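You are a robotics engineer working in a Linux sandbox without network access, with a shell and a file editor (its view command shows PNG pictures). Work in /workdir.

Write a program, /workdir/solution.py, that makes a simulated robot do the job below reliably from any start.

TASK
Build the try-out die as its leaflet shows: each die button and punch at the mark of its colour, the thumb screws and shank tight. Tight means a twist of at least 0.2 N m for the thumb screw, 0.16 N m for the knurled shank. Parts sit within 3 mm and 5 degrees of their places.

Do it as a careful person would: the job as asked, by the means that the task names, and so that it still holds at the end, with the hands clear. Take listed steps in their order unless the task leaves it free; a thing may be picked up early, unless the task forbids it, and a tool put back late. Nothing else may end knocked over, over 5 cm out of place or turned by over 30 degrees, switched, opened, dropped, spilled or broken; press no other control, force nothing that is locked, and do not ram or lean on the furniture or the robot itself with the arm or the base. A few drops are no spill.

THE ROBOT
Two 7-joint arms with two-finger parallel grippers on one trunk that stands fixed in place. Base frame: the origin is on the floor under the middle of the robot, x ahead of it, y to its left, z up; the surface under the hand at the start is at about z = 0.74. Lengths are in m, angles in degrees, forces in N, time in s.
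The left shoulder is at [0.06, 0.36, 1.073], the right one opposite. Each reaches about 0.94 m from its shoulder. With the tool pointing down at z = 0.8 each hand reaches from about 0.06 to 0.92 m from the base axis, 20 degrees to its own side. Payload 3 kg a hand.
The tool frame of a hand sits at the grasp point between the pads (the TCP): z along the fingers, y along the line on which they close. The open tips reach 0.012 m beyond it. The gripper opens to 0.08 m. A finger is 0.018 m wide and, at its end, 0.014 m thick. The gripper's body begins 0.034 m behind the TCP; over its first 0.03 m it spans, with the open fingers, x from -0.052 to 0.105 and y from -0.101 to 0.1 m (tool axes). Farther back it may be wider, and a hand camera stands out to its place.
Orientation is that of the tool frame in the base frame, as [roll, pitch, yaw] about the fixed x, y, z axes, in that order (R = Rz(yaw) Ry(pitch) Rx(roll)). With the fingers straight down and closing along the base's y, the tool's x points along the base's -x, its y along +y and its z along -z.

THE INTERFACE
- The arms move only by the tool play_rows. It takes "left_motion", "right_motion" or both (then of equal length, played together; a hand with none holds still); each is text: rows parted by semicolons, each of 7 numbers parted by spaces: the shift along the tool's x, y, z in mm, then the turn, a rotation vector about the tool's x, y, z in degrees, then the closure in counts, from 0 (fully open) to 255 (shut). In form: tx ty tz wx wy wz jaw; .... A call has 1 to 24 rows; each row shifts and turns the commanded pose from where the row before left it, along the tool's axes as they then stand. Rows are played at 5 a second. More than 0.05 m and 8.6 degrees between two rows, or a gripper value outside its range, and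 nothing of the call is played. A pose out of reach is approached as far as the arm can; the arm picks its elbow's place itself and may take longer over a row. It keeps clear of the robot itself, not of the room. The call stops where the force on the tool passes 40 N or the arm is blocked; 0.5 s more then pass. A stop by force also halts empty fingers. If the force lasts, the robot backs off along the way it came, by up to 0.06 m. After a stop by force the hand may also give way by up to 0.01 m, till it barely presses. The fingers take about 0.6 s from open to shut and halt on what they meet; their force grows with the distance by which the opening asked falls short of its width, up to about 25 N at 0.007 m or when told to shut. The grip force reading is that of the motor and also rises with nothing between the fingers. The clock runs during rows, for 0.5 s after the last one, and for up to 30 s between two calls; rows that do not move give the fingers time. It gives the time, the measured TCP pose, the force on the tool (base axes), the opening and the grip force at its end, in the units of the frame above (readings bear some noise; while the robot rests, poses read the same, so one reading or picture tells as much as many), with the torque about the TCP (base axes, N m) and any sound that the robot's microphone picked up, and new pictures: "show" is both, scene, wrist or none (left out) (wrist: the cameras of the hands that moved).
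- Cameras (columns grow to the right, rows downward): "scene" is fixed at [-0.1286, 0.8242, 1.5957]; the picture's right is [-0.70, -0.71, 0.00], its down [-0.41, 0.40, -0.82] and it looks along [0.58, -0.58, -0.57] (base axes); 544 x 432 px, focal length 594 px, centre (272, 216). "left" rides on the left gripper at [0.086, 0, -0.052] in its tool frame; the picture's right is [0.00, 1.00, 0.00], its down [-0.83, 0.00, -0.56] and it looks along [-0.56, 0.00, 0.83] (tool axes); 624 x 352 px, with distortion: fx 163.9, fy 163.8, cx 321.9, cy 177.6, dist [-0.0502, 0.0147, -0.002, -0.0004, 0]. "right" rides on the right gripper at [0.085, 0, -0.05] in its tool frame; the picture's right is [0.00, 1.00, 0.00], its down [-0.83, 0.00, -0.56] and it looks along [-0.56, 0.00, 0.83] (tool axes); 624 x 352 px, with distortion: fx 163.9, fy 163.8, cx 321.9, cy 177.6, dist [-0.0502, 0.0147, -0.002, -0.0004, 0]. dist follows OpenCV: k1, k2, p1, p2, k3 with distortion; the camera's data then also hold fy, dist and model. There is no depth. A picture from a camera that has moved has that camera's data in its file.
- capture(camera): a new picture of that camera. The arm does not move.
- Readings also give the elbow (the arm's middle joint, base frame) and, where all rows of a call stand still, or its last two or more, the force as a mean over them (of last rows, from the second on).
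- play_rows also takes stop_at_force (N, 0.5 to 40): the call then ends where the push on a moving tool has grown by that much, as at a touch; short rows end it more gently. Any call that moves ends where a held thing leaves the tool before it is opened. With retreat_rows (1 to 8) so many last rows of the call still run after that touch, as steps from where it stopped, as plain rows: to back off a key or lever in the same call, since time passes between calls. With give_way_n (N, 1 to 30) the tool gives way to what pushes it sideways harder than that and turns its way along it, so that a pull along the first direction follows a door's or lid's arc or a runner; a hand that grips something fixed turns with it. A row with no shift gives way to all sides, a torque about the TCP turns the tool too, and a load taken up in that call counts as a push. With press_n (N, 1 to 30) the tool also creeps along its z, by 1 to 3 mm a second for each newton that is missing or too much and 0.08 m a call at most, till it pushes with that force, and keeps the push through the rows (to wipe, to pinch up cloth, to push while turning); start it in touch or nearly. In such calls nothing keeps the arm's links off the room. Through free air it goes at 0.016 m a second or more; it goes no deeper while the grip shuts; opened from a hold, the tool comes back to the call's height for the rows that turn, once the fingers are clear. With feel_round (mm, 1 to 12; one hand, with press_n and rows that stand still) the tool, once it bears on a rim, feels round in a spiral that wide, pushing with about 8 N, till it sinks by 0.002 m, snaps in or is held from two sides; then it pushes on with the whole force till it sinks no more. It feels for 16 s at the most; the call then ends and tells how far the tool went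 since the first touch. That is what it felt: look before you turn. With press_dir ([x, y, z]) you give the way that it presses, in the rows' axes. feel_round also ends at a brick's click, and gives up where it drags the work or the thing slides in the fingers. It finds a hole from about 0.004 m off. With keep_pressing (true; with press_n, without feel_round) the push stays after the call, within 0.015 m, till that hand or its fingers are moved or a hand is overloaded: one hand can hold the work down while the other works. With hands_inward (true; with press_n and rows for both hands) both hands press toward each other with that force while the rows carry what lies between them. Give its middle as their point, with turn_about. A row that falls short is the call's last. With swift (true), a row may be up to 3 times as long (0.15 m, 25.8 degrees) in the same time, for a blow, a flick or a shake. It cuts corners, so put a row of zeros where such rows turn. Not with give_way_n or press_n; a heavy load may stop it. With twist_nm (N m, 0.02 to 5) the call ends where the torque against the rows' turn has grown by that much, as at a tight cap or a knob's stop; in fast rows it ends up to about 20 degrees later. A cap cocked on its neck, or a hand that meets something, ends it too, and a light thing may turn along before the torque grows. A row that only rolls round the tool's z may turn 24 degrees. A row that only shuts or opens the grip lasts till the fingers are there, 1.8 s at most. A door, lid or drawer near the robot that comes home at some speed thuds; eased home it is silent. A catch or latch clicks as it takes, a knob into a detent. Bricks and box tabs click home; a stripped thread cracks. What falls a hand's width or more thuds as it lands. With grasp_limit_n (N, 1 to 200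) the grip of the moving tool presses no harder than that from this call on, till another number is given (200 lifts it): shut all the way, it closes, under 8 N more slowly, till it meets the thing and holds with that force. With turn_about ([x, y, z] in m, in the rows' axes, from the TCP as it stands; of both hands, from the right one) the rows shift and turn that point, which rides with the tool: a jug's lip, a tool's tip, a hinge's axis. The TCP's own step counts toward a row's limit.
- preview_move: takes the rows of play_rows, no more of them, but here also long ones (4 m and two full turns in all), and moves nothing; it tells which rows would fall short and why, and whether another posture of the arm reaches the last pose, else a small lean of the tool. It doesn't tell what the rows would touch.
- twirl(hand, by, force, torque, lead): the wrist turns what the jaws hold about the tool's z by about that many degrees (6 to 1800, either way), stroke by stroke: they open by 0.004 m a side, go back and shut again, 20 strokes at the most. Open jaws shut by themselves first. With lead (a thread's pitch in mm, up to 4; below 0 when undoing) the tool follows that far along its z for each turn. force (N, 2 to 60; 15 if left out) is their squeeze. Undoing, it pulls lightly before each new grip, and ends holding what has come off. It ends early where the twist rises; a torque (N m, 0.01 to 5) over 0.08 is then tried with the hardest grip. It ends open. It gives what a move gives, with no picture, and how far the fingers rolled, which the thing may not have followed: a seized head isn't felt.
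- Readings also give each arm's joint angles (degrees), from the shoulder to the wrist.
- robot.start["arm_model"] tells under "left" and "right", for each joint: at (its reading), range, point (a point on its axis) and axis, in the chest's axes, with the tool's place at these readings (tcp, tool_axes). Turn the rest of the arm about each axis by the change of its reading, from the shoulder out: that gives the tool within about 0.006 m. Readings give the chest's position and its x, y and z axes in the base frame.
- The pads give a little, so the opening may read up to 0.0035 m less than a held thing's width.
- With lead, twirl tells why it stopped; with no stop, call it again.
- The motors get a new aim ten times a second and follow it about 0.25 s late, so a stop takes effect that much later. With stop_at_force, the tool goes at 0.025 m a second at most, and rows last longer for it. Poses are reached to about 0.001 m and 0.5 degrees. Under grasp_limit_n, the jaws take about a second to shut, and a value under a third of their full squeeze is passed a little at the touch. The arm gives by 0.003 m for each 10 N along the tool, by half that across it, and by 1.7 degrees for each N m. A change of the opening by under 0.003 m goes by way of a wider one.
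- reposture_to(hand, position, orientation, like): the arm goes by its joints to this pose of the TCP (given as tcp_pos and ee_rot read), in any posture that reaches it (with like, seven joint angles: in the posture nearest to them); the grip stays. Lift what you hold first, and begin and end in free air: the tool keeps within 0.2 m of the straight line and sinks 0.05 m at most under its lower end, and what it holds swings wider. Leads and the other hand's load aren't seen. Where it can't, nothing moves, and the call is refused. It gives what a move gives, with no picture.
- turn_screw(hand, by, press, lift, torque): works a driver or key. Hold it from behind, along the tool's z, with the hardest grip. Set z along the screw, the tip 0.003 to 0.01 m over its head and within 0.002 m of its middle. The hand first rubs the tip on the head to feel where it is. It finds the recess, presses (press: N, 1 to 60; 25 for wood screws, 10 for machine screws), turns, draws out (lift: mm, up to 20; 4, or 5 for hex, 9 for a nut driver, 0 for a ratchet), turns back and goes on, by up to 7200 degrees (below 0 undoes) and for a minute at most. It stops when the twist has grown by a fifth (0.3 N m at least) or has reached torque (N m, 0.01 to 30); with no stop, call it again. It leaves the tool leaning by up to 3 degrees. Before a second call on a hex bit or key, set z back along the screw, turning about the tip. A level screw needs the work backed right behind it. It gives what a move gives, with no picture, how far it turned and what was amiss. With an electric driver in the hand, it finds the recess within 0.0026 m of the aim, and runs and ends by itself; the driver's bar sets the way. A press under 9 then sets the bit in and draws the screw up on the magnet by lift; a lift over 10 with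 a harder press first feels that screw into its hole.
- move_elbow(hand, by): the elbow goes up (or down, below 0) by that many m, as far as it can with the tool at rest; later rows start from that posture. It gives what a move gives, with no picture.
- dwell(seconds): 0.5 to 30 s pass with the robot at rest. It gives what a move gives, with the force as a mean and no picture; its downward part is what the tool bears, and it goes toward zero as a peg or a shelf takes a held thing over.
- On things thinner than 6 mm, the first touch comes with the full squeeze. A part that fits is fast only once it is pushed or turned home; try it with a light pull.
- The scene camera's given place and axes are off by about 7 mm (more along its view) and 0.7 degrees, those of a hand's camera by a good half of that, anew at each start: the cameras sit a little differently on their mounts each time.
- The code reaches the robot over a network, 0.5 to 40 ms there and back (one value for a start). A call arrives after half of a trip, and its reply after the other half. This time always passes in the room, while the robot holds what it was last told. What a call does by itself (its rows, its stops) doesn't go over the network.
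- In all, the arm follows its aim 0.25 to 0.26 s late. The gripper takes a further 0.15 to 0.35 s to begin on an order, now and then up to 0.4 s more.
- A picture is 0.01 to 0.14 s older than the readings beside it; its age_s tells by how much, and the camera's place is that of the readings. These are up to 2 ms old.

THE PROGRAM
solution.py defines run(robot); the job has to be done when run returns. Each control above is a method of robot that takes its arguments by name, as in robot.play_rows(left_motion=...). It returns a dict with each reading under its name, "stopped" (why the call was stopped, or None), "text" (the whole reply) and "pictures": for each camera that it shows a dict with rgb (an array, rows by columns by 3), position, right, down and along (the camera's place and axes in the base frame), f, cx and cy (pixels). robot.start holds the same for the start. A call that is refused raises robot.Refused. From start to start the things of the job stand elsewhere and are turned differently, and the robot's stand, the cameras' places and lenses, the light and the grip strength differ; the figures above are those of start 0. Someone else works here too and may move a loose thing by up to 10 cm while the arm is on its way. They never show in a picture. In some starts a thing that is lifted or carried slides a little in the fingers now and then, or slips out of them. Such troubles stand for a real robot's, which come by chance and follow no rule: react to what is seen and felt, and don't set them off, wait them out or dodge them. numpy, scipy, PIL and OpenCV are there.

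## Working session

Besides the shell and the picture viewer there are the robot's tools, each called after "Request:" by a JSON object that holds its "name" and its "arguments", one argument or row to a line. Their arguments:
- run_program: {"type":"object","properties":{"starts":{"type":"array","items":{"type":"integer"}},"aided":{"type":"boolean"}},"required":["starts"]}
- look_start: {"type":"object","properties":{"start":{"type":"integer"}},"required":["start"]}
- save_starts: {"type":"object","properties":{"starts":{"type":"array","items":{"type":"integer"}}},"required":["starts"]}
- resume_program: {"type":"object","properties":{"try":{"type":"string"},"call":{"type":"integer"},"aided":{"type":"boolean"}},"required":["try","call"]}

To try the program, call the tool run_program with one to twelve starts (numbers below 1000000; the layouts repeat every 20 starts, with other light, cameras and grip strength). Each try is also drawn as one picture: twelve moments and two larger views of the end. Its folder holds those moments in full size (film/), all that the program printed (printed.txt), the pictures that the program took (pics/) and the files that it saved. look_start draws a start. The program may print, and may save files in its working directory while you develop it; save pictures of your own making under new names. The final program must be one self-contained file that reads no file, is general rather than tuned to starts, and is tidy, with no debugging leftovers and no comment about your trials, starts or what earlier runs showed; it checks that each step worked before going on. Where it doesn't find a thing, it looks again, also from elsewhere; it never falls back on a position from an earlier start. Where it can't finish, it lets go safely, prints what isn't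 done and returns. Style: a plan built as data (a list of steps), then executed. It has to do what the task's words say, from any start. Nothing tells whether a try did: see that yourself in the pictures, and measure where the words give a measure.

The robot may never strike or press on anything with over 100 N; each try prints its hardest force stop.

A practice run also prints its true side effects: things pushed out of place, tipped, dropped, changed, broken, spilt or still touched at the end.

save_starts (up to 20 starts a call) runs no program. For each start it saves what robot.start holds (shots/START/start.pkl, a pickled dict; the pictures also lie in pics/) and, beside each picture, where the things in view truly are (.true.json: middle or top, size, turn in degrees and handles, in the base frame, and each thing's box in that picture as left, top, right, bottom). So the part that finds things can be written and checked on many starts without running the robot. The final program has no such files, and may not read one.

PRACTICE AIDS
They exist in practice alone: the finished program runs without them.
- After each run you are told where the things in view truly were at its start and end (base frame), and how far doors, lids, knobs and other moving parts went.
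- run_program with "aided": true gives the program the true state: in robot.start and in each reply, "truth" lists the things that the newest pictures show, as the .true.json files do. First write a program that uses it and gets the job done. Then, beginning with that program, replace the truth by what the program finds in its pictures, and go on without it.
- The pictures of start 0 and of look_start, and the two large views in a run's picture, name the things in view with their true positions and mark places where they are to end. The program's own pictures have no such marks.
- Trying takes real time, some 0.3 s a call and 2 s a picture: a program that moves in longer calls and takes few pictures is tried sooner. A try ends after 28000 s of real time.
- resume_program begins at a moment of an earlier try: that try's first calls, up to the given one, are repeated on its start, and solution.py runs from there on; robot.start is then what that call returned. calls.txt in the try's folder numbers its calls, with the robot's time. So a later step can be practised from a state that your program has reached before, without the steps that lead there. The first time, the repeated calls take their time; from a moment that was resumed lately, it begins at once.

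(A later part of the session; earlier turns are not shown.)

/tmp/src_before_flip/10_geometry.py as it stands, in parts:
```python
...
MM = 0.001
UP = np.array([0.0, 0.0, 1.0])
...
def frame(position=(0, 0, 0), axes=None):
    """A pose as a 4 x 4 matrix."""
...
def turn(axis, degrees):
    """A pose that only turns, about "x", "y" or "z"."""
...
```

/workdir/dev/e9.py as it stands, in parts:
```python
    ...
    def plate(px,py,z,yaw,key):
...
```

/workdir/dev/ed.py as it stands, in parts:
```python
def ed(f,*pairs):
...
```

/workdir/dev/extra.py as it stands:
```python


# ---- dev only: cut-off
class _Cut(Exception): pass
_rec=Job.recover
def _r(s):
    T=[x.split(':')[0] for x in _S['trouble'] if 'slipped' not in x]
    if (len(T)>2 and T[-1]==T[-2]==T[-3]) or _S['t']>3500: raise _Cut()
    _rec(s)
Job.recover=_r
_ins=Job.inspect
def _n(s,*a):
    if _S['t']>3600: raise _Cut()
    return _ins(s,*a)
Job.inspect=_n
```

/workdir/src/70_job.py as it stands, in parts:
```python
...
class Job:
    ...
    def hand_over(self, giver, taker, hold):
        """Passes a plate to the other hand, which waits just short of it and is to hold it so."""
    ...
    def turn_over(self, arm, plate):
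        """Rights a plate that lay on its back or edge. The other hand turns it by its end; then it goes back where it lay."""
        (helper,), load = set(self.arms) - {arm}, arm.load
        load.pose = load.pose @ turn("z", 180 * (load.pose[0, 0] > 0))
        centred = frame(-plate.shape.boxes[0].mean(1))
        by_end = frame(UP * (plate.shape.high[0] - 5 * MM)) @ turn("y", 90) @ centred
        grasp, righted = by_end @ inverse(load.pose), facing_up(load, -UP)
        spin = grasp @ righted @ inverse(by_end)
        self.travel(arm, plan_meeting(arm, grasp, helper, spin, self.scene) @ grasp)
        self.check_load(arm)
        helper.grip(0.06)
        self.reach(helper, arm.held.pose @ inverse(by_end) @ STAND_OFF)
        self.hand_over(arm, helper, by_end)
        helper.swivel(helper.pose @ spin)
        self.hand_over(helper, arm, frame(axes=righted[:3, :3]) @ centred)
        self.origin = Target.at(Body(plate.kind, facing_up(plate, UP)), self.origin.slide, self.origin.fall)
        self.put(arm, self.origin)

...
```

```bash
cd /workdir && cat dev/par.sh dev/t11.py dev/t12.py dev/t13.py dev/mk.sh; cat dev/export.py; ls runs | grep "^02[345]" | tr '\n' ' '
```

```text
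# par.sh script: all 20 layouts on two CPUs
export OMP_NUM_THREADS=1; cd /workdir
s=$1; shift; L=${*:-0 1 2 3 4 5 6 7 8 9 10 11 12 13 14 15 16 17 18 19}
echo $L | tr ' ' '\n' | xargs -P2 -I{} sh -c "python dev/$s {} > /tmp/par_{}.txt 2>&1"
for n in $L; do cut -c1-800 /tmp/par_$n.txt; done
# replays the close inspections of an aided run: RUN_START[_view]
exec(open('/workdir/dev/rl.py').read())
import re
def groups(r,s):
    L=open(f'/workdir/runs/{int(r):03d}_start{s}/log.txt').read().split('\n');V=[];name=None
    for l in L:
        if m:=re.search(r'\. view (\d+)',l): V.append(int(m[1]))
        if m:=re.search(r'holds (\w+) ([a-z ]+) \[(.*?)\]',l): yield V[-3:],KINDS[m[2]],np.array(m[3].split(),float)*MM,m[1]
def judge(sc,truth,place,kind):
    o=[];T=[t for t in truth if t['name'] in KINDS and t['name']!='die shoe']
    for p in sc.loose:
        if norm((p.middle-place)[:2])>.12 or p.kind is SHANK: continue
        c=[t for t in T if t['name']==p.kind.name]
        if not c: continue
        t=min(c,key=lambda t:norm(p.middle-t['centre']));e=(p.middle-t['centre'])/MM;main=p.kind is kind and norm(p.middle-place)<.02;dt=min(abs(p.tilt-t['tilt']),abs(180-p.tilt-t['tilt']) if p.kind.ends_alike else 999)
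        if norm(e)>(1.5 if main else 5) or dt>(4 if main else 20): o.append(f"{'*'*int(main)}{p.kind.name} e{e.round(1)} T{p.tilt:.0f}/{t['tilt']}")
    return o
if __name__=='__main__':
  for n in sys.argv[1:]:
    r,s,*only=n.split('_');R=Run(r,s);t0=time.process_time();k=0
    for V,kind,pos,held in groups(r,s):
        if only and str(V[-1]) not in only: continue
        sc=R.scene(V[0]);views=[R.view(i) for i in V];ex=min((p for p in sc.loose if p.kind is kind),key=lambda p:norm(p.pose[:3,3]-pos));known=list(sc.loose);truth=max((v.d['truth'] or [] for v in views),key=len)
        if not only and held=='False' and ex.tilt<3 and kind.colour not in(SILVER,BLACK,STEEL): continue
        sc.find_parts(views,ex.middle,.12);k+=1;o=judge(sc,truth,ex.middle,kind)
        new=[p for p in sc.loose if p.kind is kind and p not in known and norm(p.middle-ex.middle)<.04]
        if not new: o.append('NOT FOUND')
        elif kind is SHANK and norm(new[0].middle-ex.middle)>.0015: o.append('shank '+str((new[0].middle-ex.middle)/MM))
        lost=collections.Counter(p.kind.name for p in known)-collections.Counter(p.kind.name for p in sc.loose)
        if lost: o.append('lost '+str(list(lost)))
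        if o: print(n,V[-1],kind.name,held,'|',*o,flush=True)
    print(n,k,'%.0fs'%(time.process_time()-t0))
# replays went_down
exec(open('/workdir/dev/rl.py').read())
import re,builtins
for n in sys.argv[1:]:
    r,s=n.split('_');R=Run(r,s);V=[];o=[];M=[];t0=time.process_time()
    def max(*a,**k):
        x=builtins.max(*a,**k)
        if isinstance(a[0],map): M.append(x*1e6)
        return x
    for l in open(f'/workdir/runs/{int(r):03d}_start{s}/log.txt'):
        if m:=re.search(r'\. view (\d+)',l): V.append(int(m[1]))
        if m:=re.search(r'went_down (\w+) ([a-z ]+) \[(.*?)\] y(\S+)',l):
            sc=R.scene(V[-1]);k=KINDS[m[2]];p=min((b for b in sc.loose+sc.die if b.kind is k),key=lambda b:norm(b.pose[:3,3]-np.array(m[3].split(),float)*MM));p.pose=frame(np.array(m[3].split(),float)*MM)@turn('z',float(m[4]));views=[R.view(i) for i in V[-3:]]
            ok=sc.went_down(p,views);O=sc.bodies(but=[p]);bad=re.search(r'trueT (\d+)',l);bad=bad and 5<int(bad[1])<175
            o.append(f"{''.join(w[0] for w in k.name.split())} {M[-2]/builtins.max(M[-1],1):.2f} a{agreement([p],views,O):.2f} l{likeness(p,[Backdrop(v,O) for v in views]):.2f}"+('' if ok else ' NO')+(' BAD' if bad else ''))
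    print(n,'%.0fs'%(time.process_time()-t0),' | '.join(o).replace('0.','.'),flush=True)
# replays the survey of a run
exec(open('/workdir/dev/t11.py').read().split("\nif __name__")[0])
for n in sys.argv[1:]:
    r,s=n.split('_');R=Run(r,s);t0=time.process_time()
    I=[i for i,d in enumerate(R.D) if not d['scene'] or not d['scene'][2]];R.arms={k:Arm(R,k) for k in R.arms};V=[]
    for i in I:
        d=R.D[i];p=dict(d['pic']);p['rgb']=cv2.imdecode(p['rgb'],1);V.append(View(p,R.arms[d['arm']].camera,d['tool'],d['width']))
    S=Scene(V[:4]);S.find_fixtures(V[4:]);S.find_parts(V[4:]);T=[t for i in I[4:] for t in R.D[i]['truth'] or []]
    tr=inverse(S.bench.pose)@S.fixtures[0].pose
    o=[x for p in S.loose for x in judge(type('S',(),dict(loose=[p])),T,p.middle,None)]
    print(n,'%.0fs'%(time.process_time()-t0),'tray',(tr[:2,3]/MM).round(),round(heading(tr[:,0])),'missing',S.missing,*o,flush=True)
cd /workdir; cat src/*.py dev/logtail.py "$@" > solution.py; python -m py_compile solution.py
import pickle,sys,numpy as np,zlib,base64,textwrap
W,b=pickle.load(open(sys.argv[1],'rb'));v=np.concatenate([x.ravel() for p in zip(W,b) for x in p]);q=np.rint(np.arcsinh(v*10)*20);assert abs(q).max()<128
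t=base64.b64encode(zlib.compress(q.astype('int8').tobytes(),9)).decode();L=[t[i:i+120] for i in range(0,len(t),120)]
open('/workdir/src/90_network.py','w').write('\n\n# ------------------------------------------------------------------ the weights of network(), packed\n\nNETWORK = """\n'+'\n'.join(L)+'\n"""\n');print(len(v),len(L),v.std())
023_start101 023_start102 023_start103 023_start104 023_start105 023_start106 023_start107 023_start109 023_start98 023_start99 024_start110 024_start111 024_start112 024_start113 024_start114 024_start115 024_start116 024_start117 024_start123 024_start125 025_start112 025_start120 025_start121 025_start122 025_start124 025_start126 025_start127 025_start128 025_start129 025_start138 025_start139 025_start148 
```

```bash
cd /workdir && cp src/90_network.py /tmp/90_f.py && PYTHONPATH=dev python - <<'E'
from ed import ed
ed('70','''        centred = frame(-plate.shape.boxes[0].mean(1))
        by_end = frame(UP * (plate.shape.high[0] - 5 * MM)) @ turn("y", 90) @ centred
''','''        by_end = frame(UP * (plate.shape.high[0] - 5 * MM)) @ turn("y", 90) @ frame(-plate.shape.boxes[0].mean(1))
''','''        self.hand_over(helper, arm, frame(axes=righted[:3, :3]) @ centred)
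''','''        self.hand_over(helper, arm, frame(UP * 11 * MM, righted[:3, :3]))
''')
E
python dev/export.py data/g.net && sh dev/mk.sh dev/extra.py && grep -n "def frame" -A8 src/10_geometry.py && cat dev/rl.py && time sh dev/par.sh t13.py 25_112 25_120 25_121 25_122 25_124 25_126 25_127 25_128 25_129 25_138 25_139 25_148 27_3 27_18 27_22
```

```text
34189 307 0.19097032
22:def frame(position=(0, 0, 0), axes=None):
23-    """A pose as a 4 x 4 matrix."""
24-    pose = np.eye(4)
25-    pose[:3, 3] = position
26-    if axes is not None:
27-        pose[:3, :3] = axes
28-    return pose
29-
30-
exec(open('/workdir/dev/load.py').read())
KINDS={k.name:k for k in (*PARTS,SHOE,TRAY,BOARD,BENCH,UNSEEN)}
class Run:
    def __init__(s,run,n):
        f=open(f'/workdir/runs/{int(run):03d}_start{n}/views.pkl','rb');s.start=pickle.load(f);s.D=[];s.X=[]
        try:
            while 1:
                d=pickle.load(f);(s.D if 'pic' in d else s.X).append(d)
        except Exception: pass
        s.arms={k:Arm(s,k) for k in('left','right')}
        for k,a in s.arms.items():
            f=f'/tmp/white_{int(run)}_{n}_{k}.npy'
            if not glob.glob(f):
                [s.view(i) for i in [i for i,d in enumerate(s.D) if d['arm']==k][:12]];np.save(f,a.camera.cast)
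            a.camera.whites=[np.load(f)]*20
    def view(s,i):
        d=s.D[i];p=dict(d['pic']);p['rgb']=cv2.imdecode(p['rgb'],1);c=s.arms[d['arm']].camera;c.mount=[e for e in s.D if e['arm']==d['arm']][-1]['mount']
        v=View(p,c,d['tool'],d['width']);v.d=d;return v
    def scene(s,d):
        if not isinstance(d,dict): d=s.D[d]
        sc=Scene.__new__(Scene);g=[[Body(KINDS[n],p.copy()) for n,p in x] for x in d['scene']];sc.bench=g[0][0];sc.fixtures,sc.die,sc.loose=g[1:];return sc
    def arm(s,d):
        if not isinstance(d,dict): d=s.D[d]
        a=s.arms[d['arm']];a.pose,a.joints,a.width=d['tool'],d['joints'],d['width'];a.opening=d.get('opening',d['width']);a.load=d['load'] and Body(KINDS[d['load'][0]],d['load'][1]);return a
25_112 40s tray [-71. 345.] 0 missing 0
25_120 39s tray [-71. 346.] 0 missing 0
25_121 42s tray [-71. 347.] 0 missing 0
25_122 42s tray [-77. 355.] -2 missing 0 thumb screw e[ 5.5 30.8 -2.2] T90/0
25_124 44s tray [-71. 347.] 0 missing 0
25_126 42s tray [-71. 345.] 0 missing 0
25_127 42s tray [-71. 346.] 0 missing 0
25_128 38s tray [-72. 346.] 0 missing 0 silver punch e[-2.   0.1  4.9] T89/100
25_129 43s tray [-71. 345.] 0 missing 0
25_138 43s tray [-71. 345.] 0 missing 0
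25_139 47s tray [-71. 346.] 0 missing 0
25_148 44s tray [-71. 344.] 0 missing 0 black punch e[  2.7  26.9 -14.7] T0/0 silver punch e[-2.   0.4  4.9] T89/100
27_3 43s tray [-71. 346.] 0 missing 0
27_18 42s tray [-71. 345.] 0 missing 0
27_22 39s tray [-77. 355.] -2 missing 0
real	6m27.272s
user	11m1.351s
sys	0m17.941s
```

```bash
cd /workdir && cat dev/load.py; cp src/90_network.py /tmp/90_g.py; cp /tmp/90_f.py src/90_network.py; sh dev/par.sh t13.py 25_122 25_148; cp /tmp/90_g.py src/90_network.py; grep -m3 -n "black punch" runs/025_start148/log.txt | cut -c1-200
```

```text
import glob,pickle,sys,time
for f in sorted(glob.glob('/workdir/src/*.py')): exec(compile(open(f).read(),f,'exec'))
np.set_printoptions(precision=2,suppress=True,linewidth=200)
class Fake: pass
View.rgb=property(lambda v:120*v.light**(1/2.2))
def load(n,run='01[23]',only=None):
    D=pickle.load(open(glob.glob(f'/workdir/runs/{run}_start{n}/data.pkl')[0],'rb'));r=Fake();r.start=D['start'];arms={k:Arm(r,k) for k in('left','right')};views=[]
    for v in D['views']:
        if only and v['tag']!=only: continue
        p=dict(v['pic']);p['rgb']=cv2.imdecode(p['rgb'],1);w=View(p,arms[v['arm']].camera,v['tool'],v['width']);w.d=v;views.append(w)
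    truth=[]
    for v in D['views']:
        for t in v['truth'] or []:
            if not any(norm(np.subtract(t['centre'],s['centre']))<.003 and s['name']==t['name'] for s in truth): truth.append(t)
    return arms,views,truth
def overlay(v,bodies,sc=2,about=None,half=40,others=()):
    im=np.clip(v.rgb[...,::-1],0,255).astype('uint8');im=cv2.resize(im,None,fx=sc,fy=sc,interpolation=cv2.INTER_CUBIC)
    for b in bodies:
        X=match_edges(v,b,[*bodies,*others],2)[0]
        for u in (v.project(X)+0.5)*sc-0.5: cv2.circle(im,(int(round(u[0])),int(round(u[1]))),1 if sc>1 else 0,(255,0,255),-1)
    if about is not None:
        u=np.clip(v.project(about),half,(624-half,352-half)).astype(int);im=im[(u[1]-half)*sc:(u[1]+half)*sc,(u[0]-half)*sc:(u[0]+half)*sc]
    else: im=im[:250*sc]
    return im[::-1,::-1]
def grid(ims,cols):
    while len(ims)%cols: ims.append(ims[0]*0)
    return np.vstack([np.hstack(ims[i:i+cols]) for i in range(0,len(ims),cols)])
def pr(p): return '%s y%.1f t%.1f'%((p[:3,3]*1000).round(1),heading(p[:,1])-90,angle_between(p[:3,2],UP))
def mesh(x,y,z): return np.stack(np.meshgrid(x,y,z,indexing='ij'),-1)
PAL=np.array([(90,90,90),(140,120,100),(60,120,60),(160,60,20),(190,190,150),(60,20,60),(0,100,255),(0,200,230),(0,0,200),(0,0,0),(255,255,255)]+[(255,0,255)]*5,'uint8')
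def seg(v,sc=2,about=None,half=40):
    im=(v.colours.astype('f').T@PAL[:11]).reshape(352,624,3).astype('uint8');im=cv2.resize(im,None,fx=sc,fy=sc,interpolation=cv2.INTER_NEAREST)
    if about is not None:
        u=np.clip(v.project(about),half,(624-half,352-half)).astype(int);im=im[(u[1]-half)*sc:(u[1]+half)*sc,(u[0]-half)*sc:(u[0]+half)*sc]
    else: im=im[:250*sc]
    return im[::-1,::-1]
def strip(views,p,n=7,half=30,sc=3,bodies=()):
    vs=sorted([v for v in views if v.frames(v.project(p)) and v.behind_hand(unit(p-v.eye)[None])[0]>1],key=lambda v:norm(v.eye-p))[:n]
    a=[overlay(v,bodies,sc,p,half) for v in vs];b=[seg(v,sc,p,half) for v in vs];z=[np.zeros((2*half*sc,2*half*sc,3),'uint8')]*(n-len(a));return a+z+b+z
25_122 46s tray [-77. 355.] -2 missing 0 thumb screw e[ 1.4 15.3  9.5] T73/0
25_148 43s tray [-71. 344.] 0 missing 0
```

```bash
cd /workdir && sh dev/mk.sh dev/extra.py && time sh dev/par.sh t11.py 25_120 25_122 24_112 24_113 24_117 24_125 2>&1 | cut -c1-200
```

```text
25_120 31 gold die button True | NOT FOUND
25_120 40 black die button True | NOT FOUND
25_120 49 silver die button True | NOT FOUND
25_120 58 brass collar True | NOT FOUND
25_120 67 brass collar True | NOT FOUND
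25_120 85 die spring True | NOT FOUND
25_120 94 die spring True | gold punch e[0.1 6.1 0.4] T0/0 *die spring e[-0.7 16.   1.6] T63/0 black punch e[ 8.8 40.5  0.9] T178/0 thumb screw e[ 7.8  0.5 -0.5] T24/0
25_120 112 gold punch True | gold punch e[ 27.4   3.4 -10.6] T113/0 black punch e[ 25.2 -12.9 -16.1] T101/0
25_120 135 black punch True | black punch e[ 16.1 -26.9 -11.5] T111/0
25_120 141 silver punch False | *silver punch e[ 0.4 -0.4  1.6] T0/2
25_120 144 silver punch True | silver punch e[ 23.2  22.2 -21.1] T119/2
25_120 162 thumb screw True | NOT FOUND
25_120 171 thumb screw True | thumb screw e[ 21.3  36.5 -14. ] T75/0 NOT FOUND
25_120 183 knurled shank False | shank [1.16 1.57 0.09]
25_120 186 knurled shank True | NOT FOUND
25_120 24 91s
25_122 27 gold die button True | NOT FOUND lost ['gold die button']
25_122 36 black die button True | NOT FOUND
25_122 45 silver die button True | NOT FOUND
25_122 54 brass collar True | NOT FOUND lost ['brass collar']
25_122 63 brass collar True | NOT FOUND
25_122 81 die spring True | NOT FOUND
25_122 90 die spring True | NOT FOUND
25_122 99 punch plate True | punch plate e[ -2.2  63.5 -10.1] T1/0 NOT FOUND
25_122 108 gold punch True | *gold punch e[12.3  3.3 -0.2] T19/0 black punch e[ 35.4 -14.  -22.4] T87/0 silver punch e[ 21.   35.8 -22.6] T87/0
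25_122 117 black punch True | black punch e[  8.4 -23.6   0.5] T0/0 silver punch e[ -13.2 -227.4   10.5] T25/0
25_122 126 silver punch True | silver punch e[ 97.7  13.1 -22.3] T88/0 NOT FOUND
25_122 18 81s
24_112 37 gold die button True | silver die button e[ 4.5  0.4 -2.1] T89/0 NOT FOUND
24_112 46 black die button True | NOT FOUND
24_112 55 silver die button True | NOT FOUND
24_112 64 brass collar True | NOT FOUND lost ['brass collar']
24_112 73 brass collar True | NOT FOUND
24_112 91 die spring True | thumb screw e[ -4.3 -10.9  15.7] T90/0 NOT FOUND
24_112 100 die spring True | *die spring e[-11.3  -7.5   0.2] T0/0
24_112 118 gold punch True | black punch e[ 10.8 -12.6 -14.1] T87/0 silver punch e[ 7.8 10.5 -8.1] T119/0 NOT FOUND
24_112 14 74s
24_113 31 gold die button True | NOT FOUND
24_113 40 black die button False | NOT FOUND
24_113 46 black die button True | silver punch e[-1.3  5.   0.6] T179/0 NOT FOUND
24_113 55 silver die button False | NOT FOUND
24_113 61 silver die button True | gold punch e[ 30.3  -6.8 -11.2] T112/0 NOT FOUND
24_113 70 brass collar True | NOT FOUND
24_113 88 brass collar True | NOT FOUND
24_113 115 die spring True | NOT FOUND lost ['die spring']
24_113 124 die spring True | NOT FOUND
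24_113 142 gold punch True | NOT FOUND
24_113 151 black punch True | thumb screw e[-15.9   1.3  -2.6] T38/0 NOT FOUND
24_113 166 silver punch True | NOT FOUND
24_113 194 thumb screw True | NOT FOUND
24_113 203 thumb screw True | NOT FOUND
24_113 218 knurled shank True | shank [22.58 -2.38  3.39]
24_113 31 130s
24_117 36 gold die button True | NOT FOUND
24_117 45 black die button True | silver punch e[-84.6 -37.3  12.5] T180/0 NOT FOUND
24_117 54 silver die button True | die spring e[-18.9  -5.8   7.9] T0/0 NOT FOUND
24_117 72 brass collar True | NOT FOUND
24_117 81 brass collar True | silver punch e[ 28.6  25.9 -22.7] T87/0 NOT FOUND
24_117 99 die spring True | NOT FOUND
24_117 108 die spring True | gold punch e[ 25.9 -13.4 -15.5] T0/0 *die spring e[19.3 -1.5 -0.7] T68/0
24_117 126 gold punch True | NOT FOUND
24_117 135 black punch True | thumb screw e[  9.5  -9.8 -15.9] T0/9 NOT FOUND
24_117 144 silver punch True | NOT FOUND
24_117 162 thumb screw True | NOT FOUND
24_117 171 thumb screw True | thumb screw e[38.7  7.7 -2.2] T90/73
24_117 186 knurled shank True | NOT FOUND
24_117 24 113s
24_125 27 gold die button True | NOT FOUND
24_125 36 black die button True | NOT FOUND
24_125 45 silver die button True | NOT FOUND
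24_125 54 brass collar True | NOT FOUND lost ['brass collar']
24_125 63 brass collar True | NOT FOUND
24_125 81 die spring True | thumb screw e[-14.3  -1.7  -8.4] T90/0 NOT FOUND
24_125 90 die spring True | NOT FOUND
24_125 108 gold punch True | silver punch e[22.5 17.5 -5.4] T43/9 NOT FOUND
24_125 117 black punch True | black punch e[ 46.8 -17.1 -22.3] T85/0 NOT FOUND
24_125 123 silver punch False | *silver punch e[ 1.7 -3.8 -1.7] T0/9
24_125 126 silver punch True | *silver punch e[ 1.6 -3.6 -1.7] T0/9 NOT FOUND
24_125 166 thumb screw True | NOT FOUND
24_125 175 thumb screw True | thumb screw e[ 22.  -19.8  -5. ] T75/94
24_125 187 knurled shank False | shank [0.91 1.53 0.31]
24_125 190 knurled shank True | NOT FOUND
24_125 28 93s
real	5m37.089s
user	9m43.669s
sys	0m2.095s
```

```bash
cd /workdir && time sh dev/par.sh t12.py 24_110 24_114 24_116 24_123 2>&1
```

```text
24_110 32s gdb .40 a.77 l.84 | bdb .44 a.46 l.76 | sdb .48 a.64 l.76 | bc .33 a.67 l.76 | bc .54 a.64 l.74 | gp .35 a.76 l.84 | ds .70 a.70 l.66 | ds .66 a.61 l.66 | pp .30 a.66 l.96 | gp .43 a.59 l.84 | bp .59 a.42 l.78 | sp .48 a.44 l.73 | tp .31 a.76 l.93 | ts .52 a.57 l.90 | ts .51 a.53 l.88 | ts .59 a.53 l.89 | ts .55 a.57 l.87 | ks .72 a.61 l.89 | ks .75 a.66 l.87
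24_114 32s gdb .44 a.61 l.87 | bdb .48 a.55 l.79 | sdb .39 a.57 l.74 | bc .40 a.60 l.52 | bc .34 a.65 l.74 | gp .42 a.65 l.71 | ds .68 a.58 l.62 | ds .53 a.51 l.60 | pp .36 a.58 l.94 | gp .42 a.53 l.84 | bp .85 a.30 l.76 | sp .49 a.52 l.76 | tp .35 a.72 l.92 | ts .43 a.45 l.86 | ts .39 a.64 l.91 | ts .42 a.56 l.89 | ts .45 a.56 l.86 | ks .71 a.54 l.90 | ks .68 a.57 l.87
24_116 30s gdb .46 a.54 l.86 | bdb .46 a.54 l.78 | sdb .42 a.72 l.65 | bc .45 a.65 l.74 | bc .42 a.65 l.74 | gp .38 a.69 l.83 | ds .63 a.56 l.62 | ds .57 a.66 l.59 | pp .35 a.58 l.95 | gp .55 a.57 l.76 | bp .62 a.37 l.73 | sp .51 a.52 l.78 | tp .32 a.72 l.92 | ts .42 a.57 l.89 | ts .52 a.51 l.87 | ts .63 a.58 l.89 | ts .45 a.63 l.89 | ks .74 a.63 l.86 | ks .65 a.58 l.86
24_123 30s gdb .45 a.72 l.84 | bdb .54 a.59 l.80 | sdb .51 a.60 l.75 | bc .68 a.61 l.78 | bc .48 a.68 l.75 | gp .51 a.63 l.90 | ds .63 a.61 l.59 | ds .66 a.70 l.69 | pp .31 a.58 l.94 | gp .48 a.46 l.78 | bp .66 a.51 l.87 | sp .50 a.48 l.74 | tp .49 a.65 l.92 | ts .54 a.61 l.90 | ts .54 a.52 l.88 | ts .55 a.64 l.90 | ts .61 a.57 l.90 | ks .77 a.56 l.89 | ks .78 a.65 l.91
real	1m9.438s
user	2m5.228s
sys	0m1.289s
```

Request:
{"name": "run_program", "arguments": {
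  "starts": [112,122,121,124,126,127,128,129,138,139],
  "aided": true
}}

```text
start 112: the program ran to its end; ended at 2550 s after 1153 calls; force stops 0; side effects: none; picture: runs/028_start112/film.png
truly, at the start (base frame, m): die shoe middle [0.61, -0.135, 0.792], turned -64.0 degrees; gold die button middle [0.544, 0.191, 0.75], turned -31.0 degrees; gold punch middle [0.801, 0.27, 0.769], turned 64.0 degrees; black die button middle [0.606, 0.37, 0.75], turned -89.0 degrees; black punch middle [0.768, 0.215, 0.769], turned 13.0 degrees; silver die button middle [0.583, 0.288, 0.762], turned -90.0 degrees; silver punch middle [0.763, 0.344, 0.769], turned -156.0 degrees; brass collar middle [0.571, 0.413, 0.748], turned 124.0 degrees; die spring middle [0.827, 0.325, 0.755], turned 106.0 degrees; brass collar middle [0.617, 0.274, 0.76], turned -172.0 degrees; die spring middle [0.632, 0.031, 0.755], turned -47.0 degrees; guide plate middle [0.761, -0.442, 0.767], turned -87.0 degrees; punch plate middle [0.618, -0.45, 0.768], turned -87.0 degrees; top plate middle [0.689, -0.446, 0.775], turned -87.0 degrees; thumb screw middle [0.631, 0.148, 0.775], turned -90.0 degrees; thumb screw middle [0.679, 0.148, 0.775], turned -90.0 degrees
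truly, at the end (base frame, m): die shoe middle [0.598, -0.116, 0.792], turned -92.0 degrees; die spring middle [0.595, -0.191, 0.803], turned 169.0 degrees; brass collar middle [0.601, -0.039, 0.77], turned 88.0 degrees; die spring middle [0.602, -0.04, 0.803], turned -170.0 degrees; guide plate middle [0.598, -0.116, 0.783], turned -92.0 degrees; punch plate middle [0.598, -0.116, 0.824], turned 87.0 degrees; top plate middle [0.599, -0.116, 0.843], turned -93.0 degrees; thumb screw middle [0.596, -0.164, 0.843], turned 15.0 degrees; thumb screw middle [0.6, -0.068, 0.843], turned -146.0 degrees; knurled shank middle [0.599, -0.116, 0.866], turned -100.0 degrees
cpu 394 6 ['fit the knurled shank: the knurled shank does not go in', 'The die is built.']

start 122: the program ran to its end; ended at 443 s after 251 calls; force stops 0; side effects: none; picture: runs/028_start122/film.png
truly, at the start (base frame, m): die shoe middle [0.658, -0.281, 0.792], turned -101.0 degrees; gold die button middle [0.525, 0.166, 0.748], turned -92.0 degrees; gold punch middle [0.798, 0.161, 0.769], turned 85.0 degrees; black die button middle [0.578, 0.264, 0.762], turned -78.0 degrees; black punch middle [0.806, 0.093, 0.769], turned 97.0 degrees; silver die button middle [0.613, 0.199, 0.762], turned -174.0 degrees; silver punch middle [0.771, 0.239, 0.769], turned -85.0 degrees; brass collar middle [0.544, -0.188, 0.748], turned 153.0 degrees; die spring middle [0.631, 0.117, 0.767], turned -25.0 degrees; brass collar middle [0.533, 0.246, 0.748], turned -42.0 degrees; die spring middle [0.657, -0.005, 0.755], turned 100.0 degrees; guide plate middle [0.765, -0.537, 0.767], turned -91.0 degrees; punch plate middle [0.621, -0.535, 0.768], turned -91.0 degrees; top plate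 middle [0.693, -0.536, 0.775], turned -91.0 degrees; thumb screw middle [0.641, -0.052, 0.761], turned -131.0 degrees; thumb screw middle [0.725, 0.072, 0.773], turned 50.0 degrees
truly, at the end (base frame, m): 
cpu 112 4 ['fit the brass collar: the die shoe is not in sight', "CRASH n(T)>2 and T[-1]==T[-2]==T[-3]) or _S['t']>3500: raise"]

start 121: the program ran to its end; ended at 2087 s after 980 calls; force stops 0; side effects: none; picture: runs/028_start121/film.png
truly, at the start (base frame, m): die shoe middle [0.625, -0.126, 0.792], turned -136.0 degrees; gold die button middle [0.583, 0.243, 0.762], turned -90.0 degrees; gold punch middle [0.778, 0.251, 0.769], turned -71.0 degrees; black die button middle [0.557, 0.329, 0.762], turned 150.0 degrees; black punch middle [0.73, 0.228, 0.783], turned -90.0 degrees; silver die button middle [0.542, 0.259, 0.75], turned 135.0 degrees; silver punch middle [0.771, 0.3, 0.769], turned 160.0 degrees; brass collar middle [0.766, 0.181, 0.752], turned 88.0 degrees; die spring middle [0.673, 0.071, 0.755], turned -73.0 degrees; brass collar middle [0.54, 0.156, 0.748], turned 85.0 degrees; die spring middle [0.782, 0.363, 0.755], turned 53.0 degrees; guide plate middle [0.72, -0.44, 0.767], turned -85.0 degrees; punch plate middle [0.576, -0.453, 0.768], turned -85.0 degrees; top plate middle [0.824, -0.413, 0.753], turned 98.0 degrees; thumb screw middle [0.624, 0.052, 0.761], turned -150.0 degrees; thumb screw middle [0.696, 0.183, 0.773], turned -14.0 degrees
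truly, at the end (base frame, m): die shoe middle [0.622, -0.096, 0.792], turned -123.0 degrees; gold die button middle [0.636, -0.075, 0.764], turned 176.0 degrees; gold punch middle [0.635, -0.075, 0.809], turned 161.0 degrees; black die button middle [0.622, -0.096, 0.764], turned 55.0 degrees; black punch middle [0.622, -0.097, 0.809], turned -67.0 degrees; silver die button middle [0.608, -0.117, 0.764], turned 151.0 degrees; silver punch middle [0.609, -0.117, 0.809], turned 2.0 degrees; brass collar middle [0.58, -0.16, 0.77], turned -18.0 degrees; die spring middle [0.664, -0.033, 0.803], turned 131.0 degrees; brass collar middle [0.664, -0.033, 0.77], turned -31.0 degrees; die spring middle [0.581, -0.16, 0.803], turned -152.0 degrees; guide plate middle [0.622, -0.097, 0.783], turned -123.0 degrees; punch plate middle [0.622, -0.096, 0.824], turned -123.0 degrees; top plate middle [0.622, -0.096, 0.843], turned 57.0 degrees; thumb screw middle [0.596, -0.136, 0.843], turned -91.0 degrees; thumb screw middle [0.648, -0.056, 0.843], turned 108.0 degrees
cpu 321 4 ['fit the silver punch: the silver punch slipped', 'The die is built.']

start 124: the program ran to its end; ended at 1806 s after 824 calls; force stops 0; side effects: none; picture: runs/028_start124/film.png
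truly, at the start (base frame, m): die shoe middle [0.601, -0.172, 0.792], turned 91.0 degrees; gold die button middle [0.528, 0.191, 0.75], turned -30.0 degrees; gold punch middle [0.782, 0.278, 0.769], turned -111.0 degrees; black die button middle [0.544, 0.334, 0.75], turned -139.0 degrees; black punch middle [0.77, 0.235, 0.769], turned -38.0 degrees; silver die button middle [0.611, 0.288, 0.762], turned 170.0 degrees; silver punch middle [0.715, 0.39, 0.769], turned 87.0 degrees; brass collar middle [0.785, 0.382, 0.748], turned 148.0 degrees; die spring middle [0.812, 0.195, 0.755], turned -73.0 degrees; brass collar middle [0.686, -0.001, 0.748], turned -133.0 degrees; die spring middle [0.599, 0.047, 0.755], turned -26.0 degrees; guide plate middle [0.727, -0.438, 0.767], turned -90.0 degrees; punch plate middle [0.583, -0.438, 0.768], turned -90.0 degrees; top plate middle [0.655, -0.438, 0.775], turned -90.0 degrees; thumb screw middle [0.65, 0.103, 0.761], turned 106.0 degrees; thumb screw middle [0.683, 0.17, 0.773], turned 180.0 degrees
truly, at the end (base frame, m): die shoe middle [0.598, -0.101, 0.792], turned 91.0 degrees; gold die button middle [0.599, -0.126, 0.764], turned 34.0 degrees; gold punch middle [0.599, -0.126, 0.809], turned 13.0 degrees; black die button middle [0.598, -0.101, 0.764], turned -25.0 degrees; black punch middle [0.599, -0.101, 0.809], turned -134.0 degrees; silver die button middle [0.598, -0.076, 0.764], turned 35.0 degrees; silver punch middle [0.598, -0.076, 0.809], turned -88.0 degrees; brass collar middle [0.598, -0.025, 0.77], turned 78.0 degrees; die spring middle [0.597, -0.025, 0.803], turned 140.0 degrees; brass collar middle [0.599, -0.177, 0.77], turned 18.0 degrees; die spring middle [0.599, -0.177, 0.803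], turned 58.0 degrees; guide plate middle [0.598, -0.101, 0.783], turned 91.0 degrees; punch plate middle [0.599, -0.101, 0.824], turned -89.0 degrees; top plate middle [0.598, -0.101, 0.843], turned -89.0 degrees; thumb screw middle [0.599, -0.149, 0.843], turned 167.0 degrees; thumb screw middle [0.598, -0.053, 0.843], turned 39.0 degrees
cpu 228 1 ['The die is built.']

start 126: the program ran to its end; ended at 2126 s after 1001 calls; force stops 0; side effects: none; picture: runs/028_start126/film.png
truly, at the start (base frame, m): die shoe middle [0.626, -0.164, 0.792], turned 116.0 degrees; gold die button middle [0.537, 0.209, 0.748], turned -92.0 degrees; gold punch middle [0.784, 0.312, 0.746], turned -168.0 degrees; black die button middle [0.583, 0.333, 0.762], turned -90.0 degrees; black punch middle [0.777, 0.226, 0.769], turned 169.0 degrees; silver die button middle [0.541, 0.304, 0.748], turned -90.0 degrees; silver punch middle [0.793, 0.319, 0.769], turned 91.0 degrees; brass collar middle [0.577, -0.021, 0.748], turned -99.0 degrees; die spring middle [0.522, 0.391, 0.755], turned -142.0 degrees; brass collar middle [0.677, 0.406, 0.748], turned 15.0 degrees; die spring middle [0.719, 0.182, 0.767], turned 80.0 degrees; guide plate middle [0.747, -0.434, 0.767], turned -90.0 degrees; punch plate middle [0.603, -0.436, 0.768], turned -90.0 degrees; top plate middle [0.675, -0.435, 0.775], turned -90.0 degrees; thumb screw middle [0.613, 0.101, 0.761], turned 157.0 degrees; thumb screw middle [0.679, 0.128, 0.773], turned 150.0 degrees
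truly, at the end (base frame, m): die shoe middle [0.638, -0.063, 0.792], turned 78.0 degrees; gold die button middle [0.632, -0.088, 0.764], turned 173.0 degrees; gold punch middle [0.633, -0.088, 0.809], turned 88.0 degrees; black die button middle [0.638, -0.063, 0.764], turned -79.0 degrees; black punch middle [0.638, -0.064, 0.809], turned 39.0 degrees; silver die button middle [0.643, -0.038, 0.764], turned -141.0 degrees; silver punch middle [0.643, -0.039, 0.809], turned -67.0 degrees; brass collar middle [0.623, -0.138, 0.77], turned 33.0 degrees; die spring middle [0.653, 0.011, 0.803], turned -4.0 degrees; brass collar middle [0.653, 0.011, 0.77], turned 147.0 degrees; die spring middle [0.623, -0.138, 0.803], turned 14.0 degrees; guide plate middle [0.638, -0.063, 0.783], turned 78.0 degrees; punch plate middle [0.638, -0.064, 0.824], turned 78.0 degrees; top plate middle [0.637, -0.064, 0.843], turned -102.0 degrees; thumb screw middle [0.628, -0.111, 0.843], turned -153.0 degrees; thumb screw middle [0.648, -0.017, 0.843], turned -105.0 degrees
cpu 287 2 ['fit the brass collar: the brass collar is no longer where it', 'The die is built.']

start 127: the program ran to its end; ended at 2050 s after 941 calls; force stops 0; side effects: none; picture: runs/028_start127/film.png
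truly, at the start (base frame, m): die shoe middle [0.614, -0.179, 0.792], turned -61.0 degrees; gold die button middle [0.54, 0.243, 0.75], turned -75.0 degrees; gold punch middle [0.73, 0.278, 0.783], turned -90.0 degrees; black die button middle [0.599, 0.347, 0.762], turned 0.0 degrees; black punch middle [0.748, 0.204, 0.783], turned 50.0 degrees; silver die button middle [0.53, 0.297, 0.75], turned 81.0 degrees; silver punch middle [0.776, 0.359, 0.769], turned -146.0 degrees; brass collar middle [0.66, 0.39, 0.748], turned 129.0 degrees; die spring middle [0.815, 0.356, 0.755], turned -75.0 degrees; brass collar middle [0.778, 0.274, 0.748], turned 140.0 degrees; die spring middle [0.555, 0.38, 0.755], turned -163.0 degrees; guide plate middle [0.717, -0.443, 0.767], turned -93.0 degrees; punch plate middle [0.574, -0.436, 0.768], turned -93.0 degrees; top plate middle [0.646, -0.439, 0.775], turned -93.0 degrees; thumb screw middle [0.622, 0.1, 0.761], turned -44.0 degrees; thumb screw middle [0.699, 0.095, 0.761], turned 176.0 degrees
truly, at the end (base frame, m): die shoe middle [0.615, -0.049, 0.792], turned -90.0 degrees; silver punch middle [0.615, -0.074, 0.809], turned -75.0 degrees; die spring middle [0.615, -0.126, 0.803], turned -175.0 degrees; brass collar middle [0.615, 0.026, 0.77], turned 40.0 degrees; die spring middle [0.614, 0.027, 0.803], turned 18.0 degrees; guide plate middle [0.615, -0.05, 0.783], turned -90.0 degrees; punch plate middle [0.615, -0.05, 0.824], turned -90.0 degrees; top plate middle [0.615, -0.05, 0.843], turned -90.0 degrees; thumb screw middle [0.615, -0.098, 0.843], turned -154.0 degrees; thumb screw middle [0.615, -0.002, 0.843], turned -62.0 degrees; knurled shank middle [0.615, -0.05, 0.866], turned 113.0 degrees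; plate board middle [0.646, -0.439, 0.751], turned -93.0 degrees
cpu 291 3 ['fit the gold punch: the gold punch slipped', 'The die is built.']

start 128: the program ran to its end; ended at 1911 s after 913 calls; force stops 0; side effects: none; picture: runs/028_start128/film.png
truly, at the start (base frame, m): die shoe middle [0.642, -0.245, 0.792], turned 106.0 degrees; gold die button middle [0.569, 0.199, 0.762], turned 31.0 degrees; gold punch middle [0.77, 0.229, 0.769], turned -67.0 degrees; black die button middle [0.615, 0.286, 0.762], turned 10.0 degrees; black punch middle [0.74, 0.124, 0.781], turned -96.0 degrees; silver die button middle [0.61, 0.235, 0.762], turned 76.0 degrees; silver punch middle [0.779, 0.308, 0.752], turned -74.0 degrees; brass collar middle [0.531, 0.154, 0.748], turned 85.0 degrees; die spring middle [0.777, 0.335, 0.755], turned -98.0 degrees; brass collar middle [0.807, 0.276, 0.748], turned -89.0 degrees; die spring middle [0.543, 0.325, 0.755], turned -1.0 degrees; guide plate middle [0.712, -0.502, 0.767], turned -94.0 degrees; punch plate middle [0.568, -0.492, 0.768], turned -94.0 degrees; top plate middle [0.64, -0.497, 0.775], turned -94.0 degrees; thumb screw middle [0.641, 0.043, 0.761], turned -42.0 degrees; thumb screw middle [0.676, -0.006, 0.761], turned 63.0 degrees
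truly, at the end (base frame, m): die shoe middle [0.586, -0.094, 0.792], turned 91.0 degrees; die spring middle [0.584, -0.018, 0.803], turned -33.0 degrees; brass collar middle [0.584, -0.018, 0.77], turned 7.0 degrees; die spring middle [0.587, -0.171, 0.803], turned 49.0 degrees; guide plate middle [0.586, -0.094, 0.783], turned 91.0 degrees; punch plate middle [0.586, -0.094, 0.824], turned -89.0 degrees; top plate middle [0.586, -0.094, 0.843], turned -89.0 degrees; thumb screw middle [0.585, -0.046, 0.843], turned -111.0 degrees; thumb screw middle [0.587, -0.142, 0.843], turned -50.0 degrees; knurled shank middle [0.586, -0.094, 0.866], turned -49.0 degrees; plate board middle [0.64, -0.497, 0.751], turned -94.0 degrees
cpu 241 1 ['The die is built.']

start 129: the program ran to its end; ended at 2081 s after 957 calls; force stops 0; side effects: none; picture: runs/028_start129/film.png
truly, at the start (base frame, m): die shoe middle [0.578, -0.096, 0.792], turned -104.0 degrees; gold die button middle [0.597, 0.231, 0.762], turned 11.0 degrees; gold punch middle [0.778, 0.293, 0.769], turned -64.0 degrees; black die button middle [0.532, 0.365, 0.75], turned -144.0 degrees; black punch middle [0.73, 0.278, 0.783], turned -90.0 degrees; silver die button middle [0.574, 0.327, 0.762], turned 115.0 degrees; silver punch middle [0.798, 0.379, 0.769], turned -15.0 degrees; brass collar middle [0.669, 0.014, 0.748], turned 115.0 degrees; die spring middle [0.665, 0.136, 0.755], turned -179.0 degrees; brass collar middle [0.553, 0.155, 0.752], turned 158.0 degrees; die spring middle [0.797, 0.228, 0.751], turned 89.0 degrees; guide plate middle [0.751, -0.39, 0.767], turned -89.0 degrees; punch plate middle [0.607, -0.392, 0.768], turned -89.0 degrees; top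 plate middle [0.679, -0.391, 0.775], turned -89.0 degrees; thumb screw middle [0.631, 0.198, 0.775], turned -90.0 degrees; thumb screw middle [0.708, 0.204, 0.773], turned 134.0 degrees
truly, at the end (base frame, m): die shoe middle [0.597, -0.062, 0.792], turned -86.0 degrees; die spring middle [0.593, 0.014, 0.803], turned 157.0 degrees; die spring middle [0.602, -0.139, 0.803], turned 139.0 degrees; guide plate middle [0.597, -0.063, 0.783], turned -86.0 degrees; punch plate middle [0.597, -0.062, 0.824], turned -87.0 degrees; top plate middle [0.597, -0.062, 0.843], turned -87.0 degrees; thumb screw middle [0.6, -0.11, 0.843], turned -153.0 degrees; thumb screw middle [0.594, -0.014, 0.843], turned 70.0 degrees; knurled shank middle [0.597, -0.062, 0.866], turned -50.0 degrees
cpu 309 2 ['fit the die spring: the die spring slipped', 'The die is built.']

start 138: the program ran to its end; ended at 1950 s after 876 calls; force stops 0; side effects: none; picture: runs/028_start138/film.png
truly, at the start (base frame, m): die shoe middle [0.635, 0.001, 0.792], turned 63.0 degrees; gold die button middle [0.53, 0.303, 0.75], turned 162.0 degrees; gold punch middle [0.708, 0.348, 0.758], turned -179.0 degrees; black die button middle [0.583, 0.433, 0.762], turned -90.0 degrees; black punch middle [0.785, 0.294, 0.769], turned -65.0 degrees; silver die button middle [0.615, 0.39, 0.762], turned 157.0 degrees; silver punch middle [0.712, 0.497, 0.746], turned -176.0 degrees; brass collar middle [0.561, 0.508, 0.748], turned -146.0 degrees; die spring middle [0.812, 0.409, 0.755], turned -47.0 degrees; brass collar middle [0.524, -0.087, 0.748], turned -75.0 degrees; die spring middle [0.61, 0.524, 0.755], turned 177.0 degrees; guide plate middle [0.723, -0.34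, 0.767], turned -90.0 degrees; punch plate middle [0.579, -0.34, 0.768], turned -90.0 degrees; top plate middle [0.822, -0.329, 0.753], turned -146.0 degrees; thumb screw middle [0.631, 0.248, 0.775], turned -90.0 degrees; thumb screw middle [0.647, 0.167, 0.761], turned 59.0 degrees
truly, at the end (base frame, m): die shoe middle [0.624, 0.015, 0.792], turned 72.0 degrees; gold die button middle [0.616, -0.009, 0.764], turned -163.0 degrees; gold punch middle [0.616, -0.009, 0.809], turned -115.0 degrees; black die button middle [0.623, 0.015, 0.764], turned -55.0 degrees; black punch middle [0.623, 0.015, 0.809], turned 96.0 degrees; silver die button middle [0.632, 0.039, 0.764], turned -4.0 degrees; silver punch middle [0.631, 0.039, 0.809], turned 106.0 degrees; brass collar middle [0.648, 0.087, 0.77], turned 45.0 degrees; die spring middle [0.6, -0.058, 0.803], turned 82.0 degrees; brass collar middle [0.6, -0.057, 0.77], turned 34.0 degrees; die spring middle [0.648, 0.087, 0.803], turned 3.0 degrees; guide plate middle [0.624, 0.015, 0.783], turned 72.0 degrees; punch plate middle [0.623, 0.015, 0.824], turned -108.0 degrees; top plate middle [0.624, 0.015, 0.843], turned -108.0 degrees; thumb screw middle [0.638, 0.061, 0.843], turned 11.0 degrees; thumb screw middle [0.608, -0.031, 0.843], turned -70.0 degrees
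cpu 252 1 ['The die is built.']

start 139: the program ran to its end; ended at 1957 s after 898 calls; force stops 0; side effects: none; picture: runs/028_start139/film.png
truly, at the start (base frame, m): die shoe middle [0.599, -0.183, 0.792], turned -78.0 degrees; gold die button middle [0.523, 0.127, 0.75], turned -10.0 degrees; gold punch middle [0.762, 0.145, 0.769], turned -6.0 degrees; black die button middle [0.583, 0.233, 0.762], turned -90.0 degrees; black punch middle [0.712, 0.084, 0.781], turned -93.0 degrees; silver die button middle [0.534, 0.174, 0.75], turned -131.0 degrees; silver punch middle [0.697, 0.233, 0.781], turned -102.0 degrees; brass collar middle [0.567, 0.134, 0.76], turned -7.0 degrees; die spring middle [0.554, 0.293, 0.755], turned 33.0 degrees; brass collar middle [0.527, 0.216, 0.748], turned -58.0 degrees; die spring middle [0.786, 0.19, 0.755], turned 52.0 degrees; guide plate middle [0.727, -0.538, 0.767], turned -90.0 degrees; punch plate middle [0.612, -0.357, 0.746], turned -175.0 degrees; top plate middle [0.6, -0.54, 0.765], turned 3.0 degrees; thumb screw middle [0.606, 0.044, 0.773], turned -48.0 degrees; thumb screw middle [0.658, -0.04, 0.761], turned -149.0 degrees
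truly, at the end (base frame, m): die shoe middle [0.595, -0.127, 0.792], turned -80.0 degrees; die spring middle [0.609, -0.202, 0.803], turned 131.0 degrees; die spring middle [0.583, -0.052, 0.803], turned -178.0 degrees; guide plate middle [0.596, -0.127, 0.783], turned -80.0 degrees; punch plate middle [0.595, -0.128, 0.824], turned -80.0 degrees; top plate middle [0.595, -0.127, 0.843], turned 100.0 degrees; thumb screw middle [0.587, -0.08, 0.843], turned -143.0 degrees; thumb screw middle [0.603, -0.175, 0.843], turned -171.0 degrees; knurled shank middle [0.595, -0.127, 0.866], turned 106.0 degrees
cpu 278 3 ['fit the gold punch: the gold punch slipped', 'The die is built.']
```

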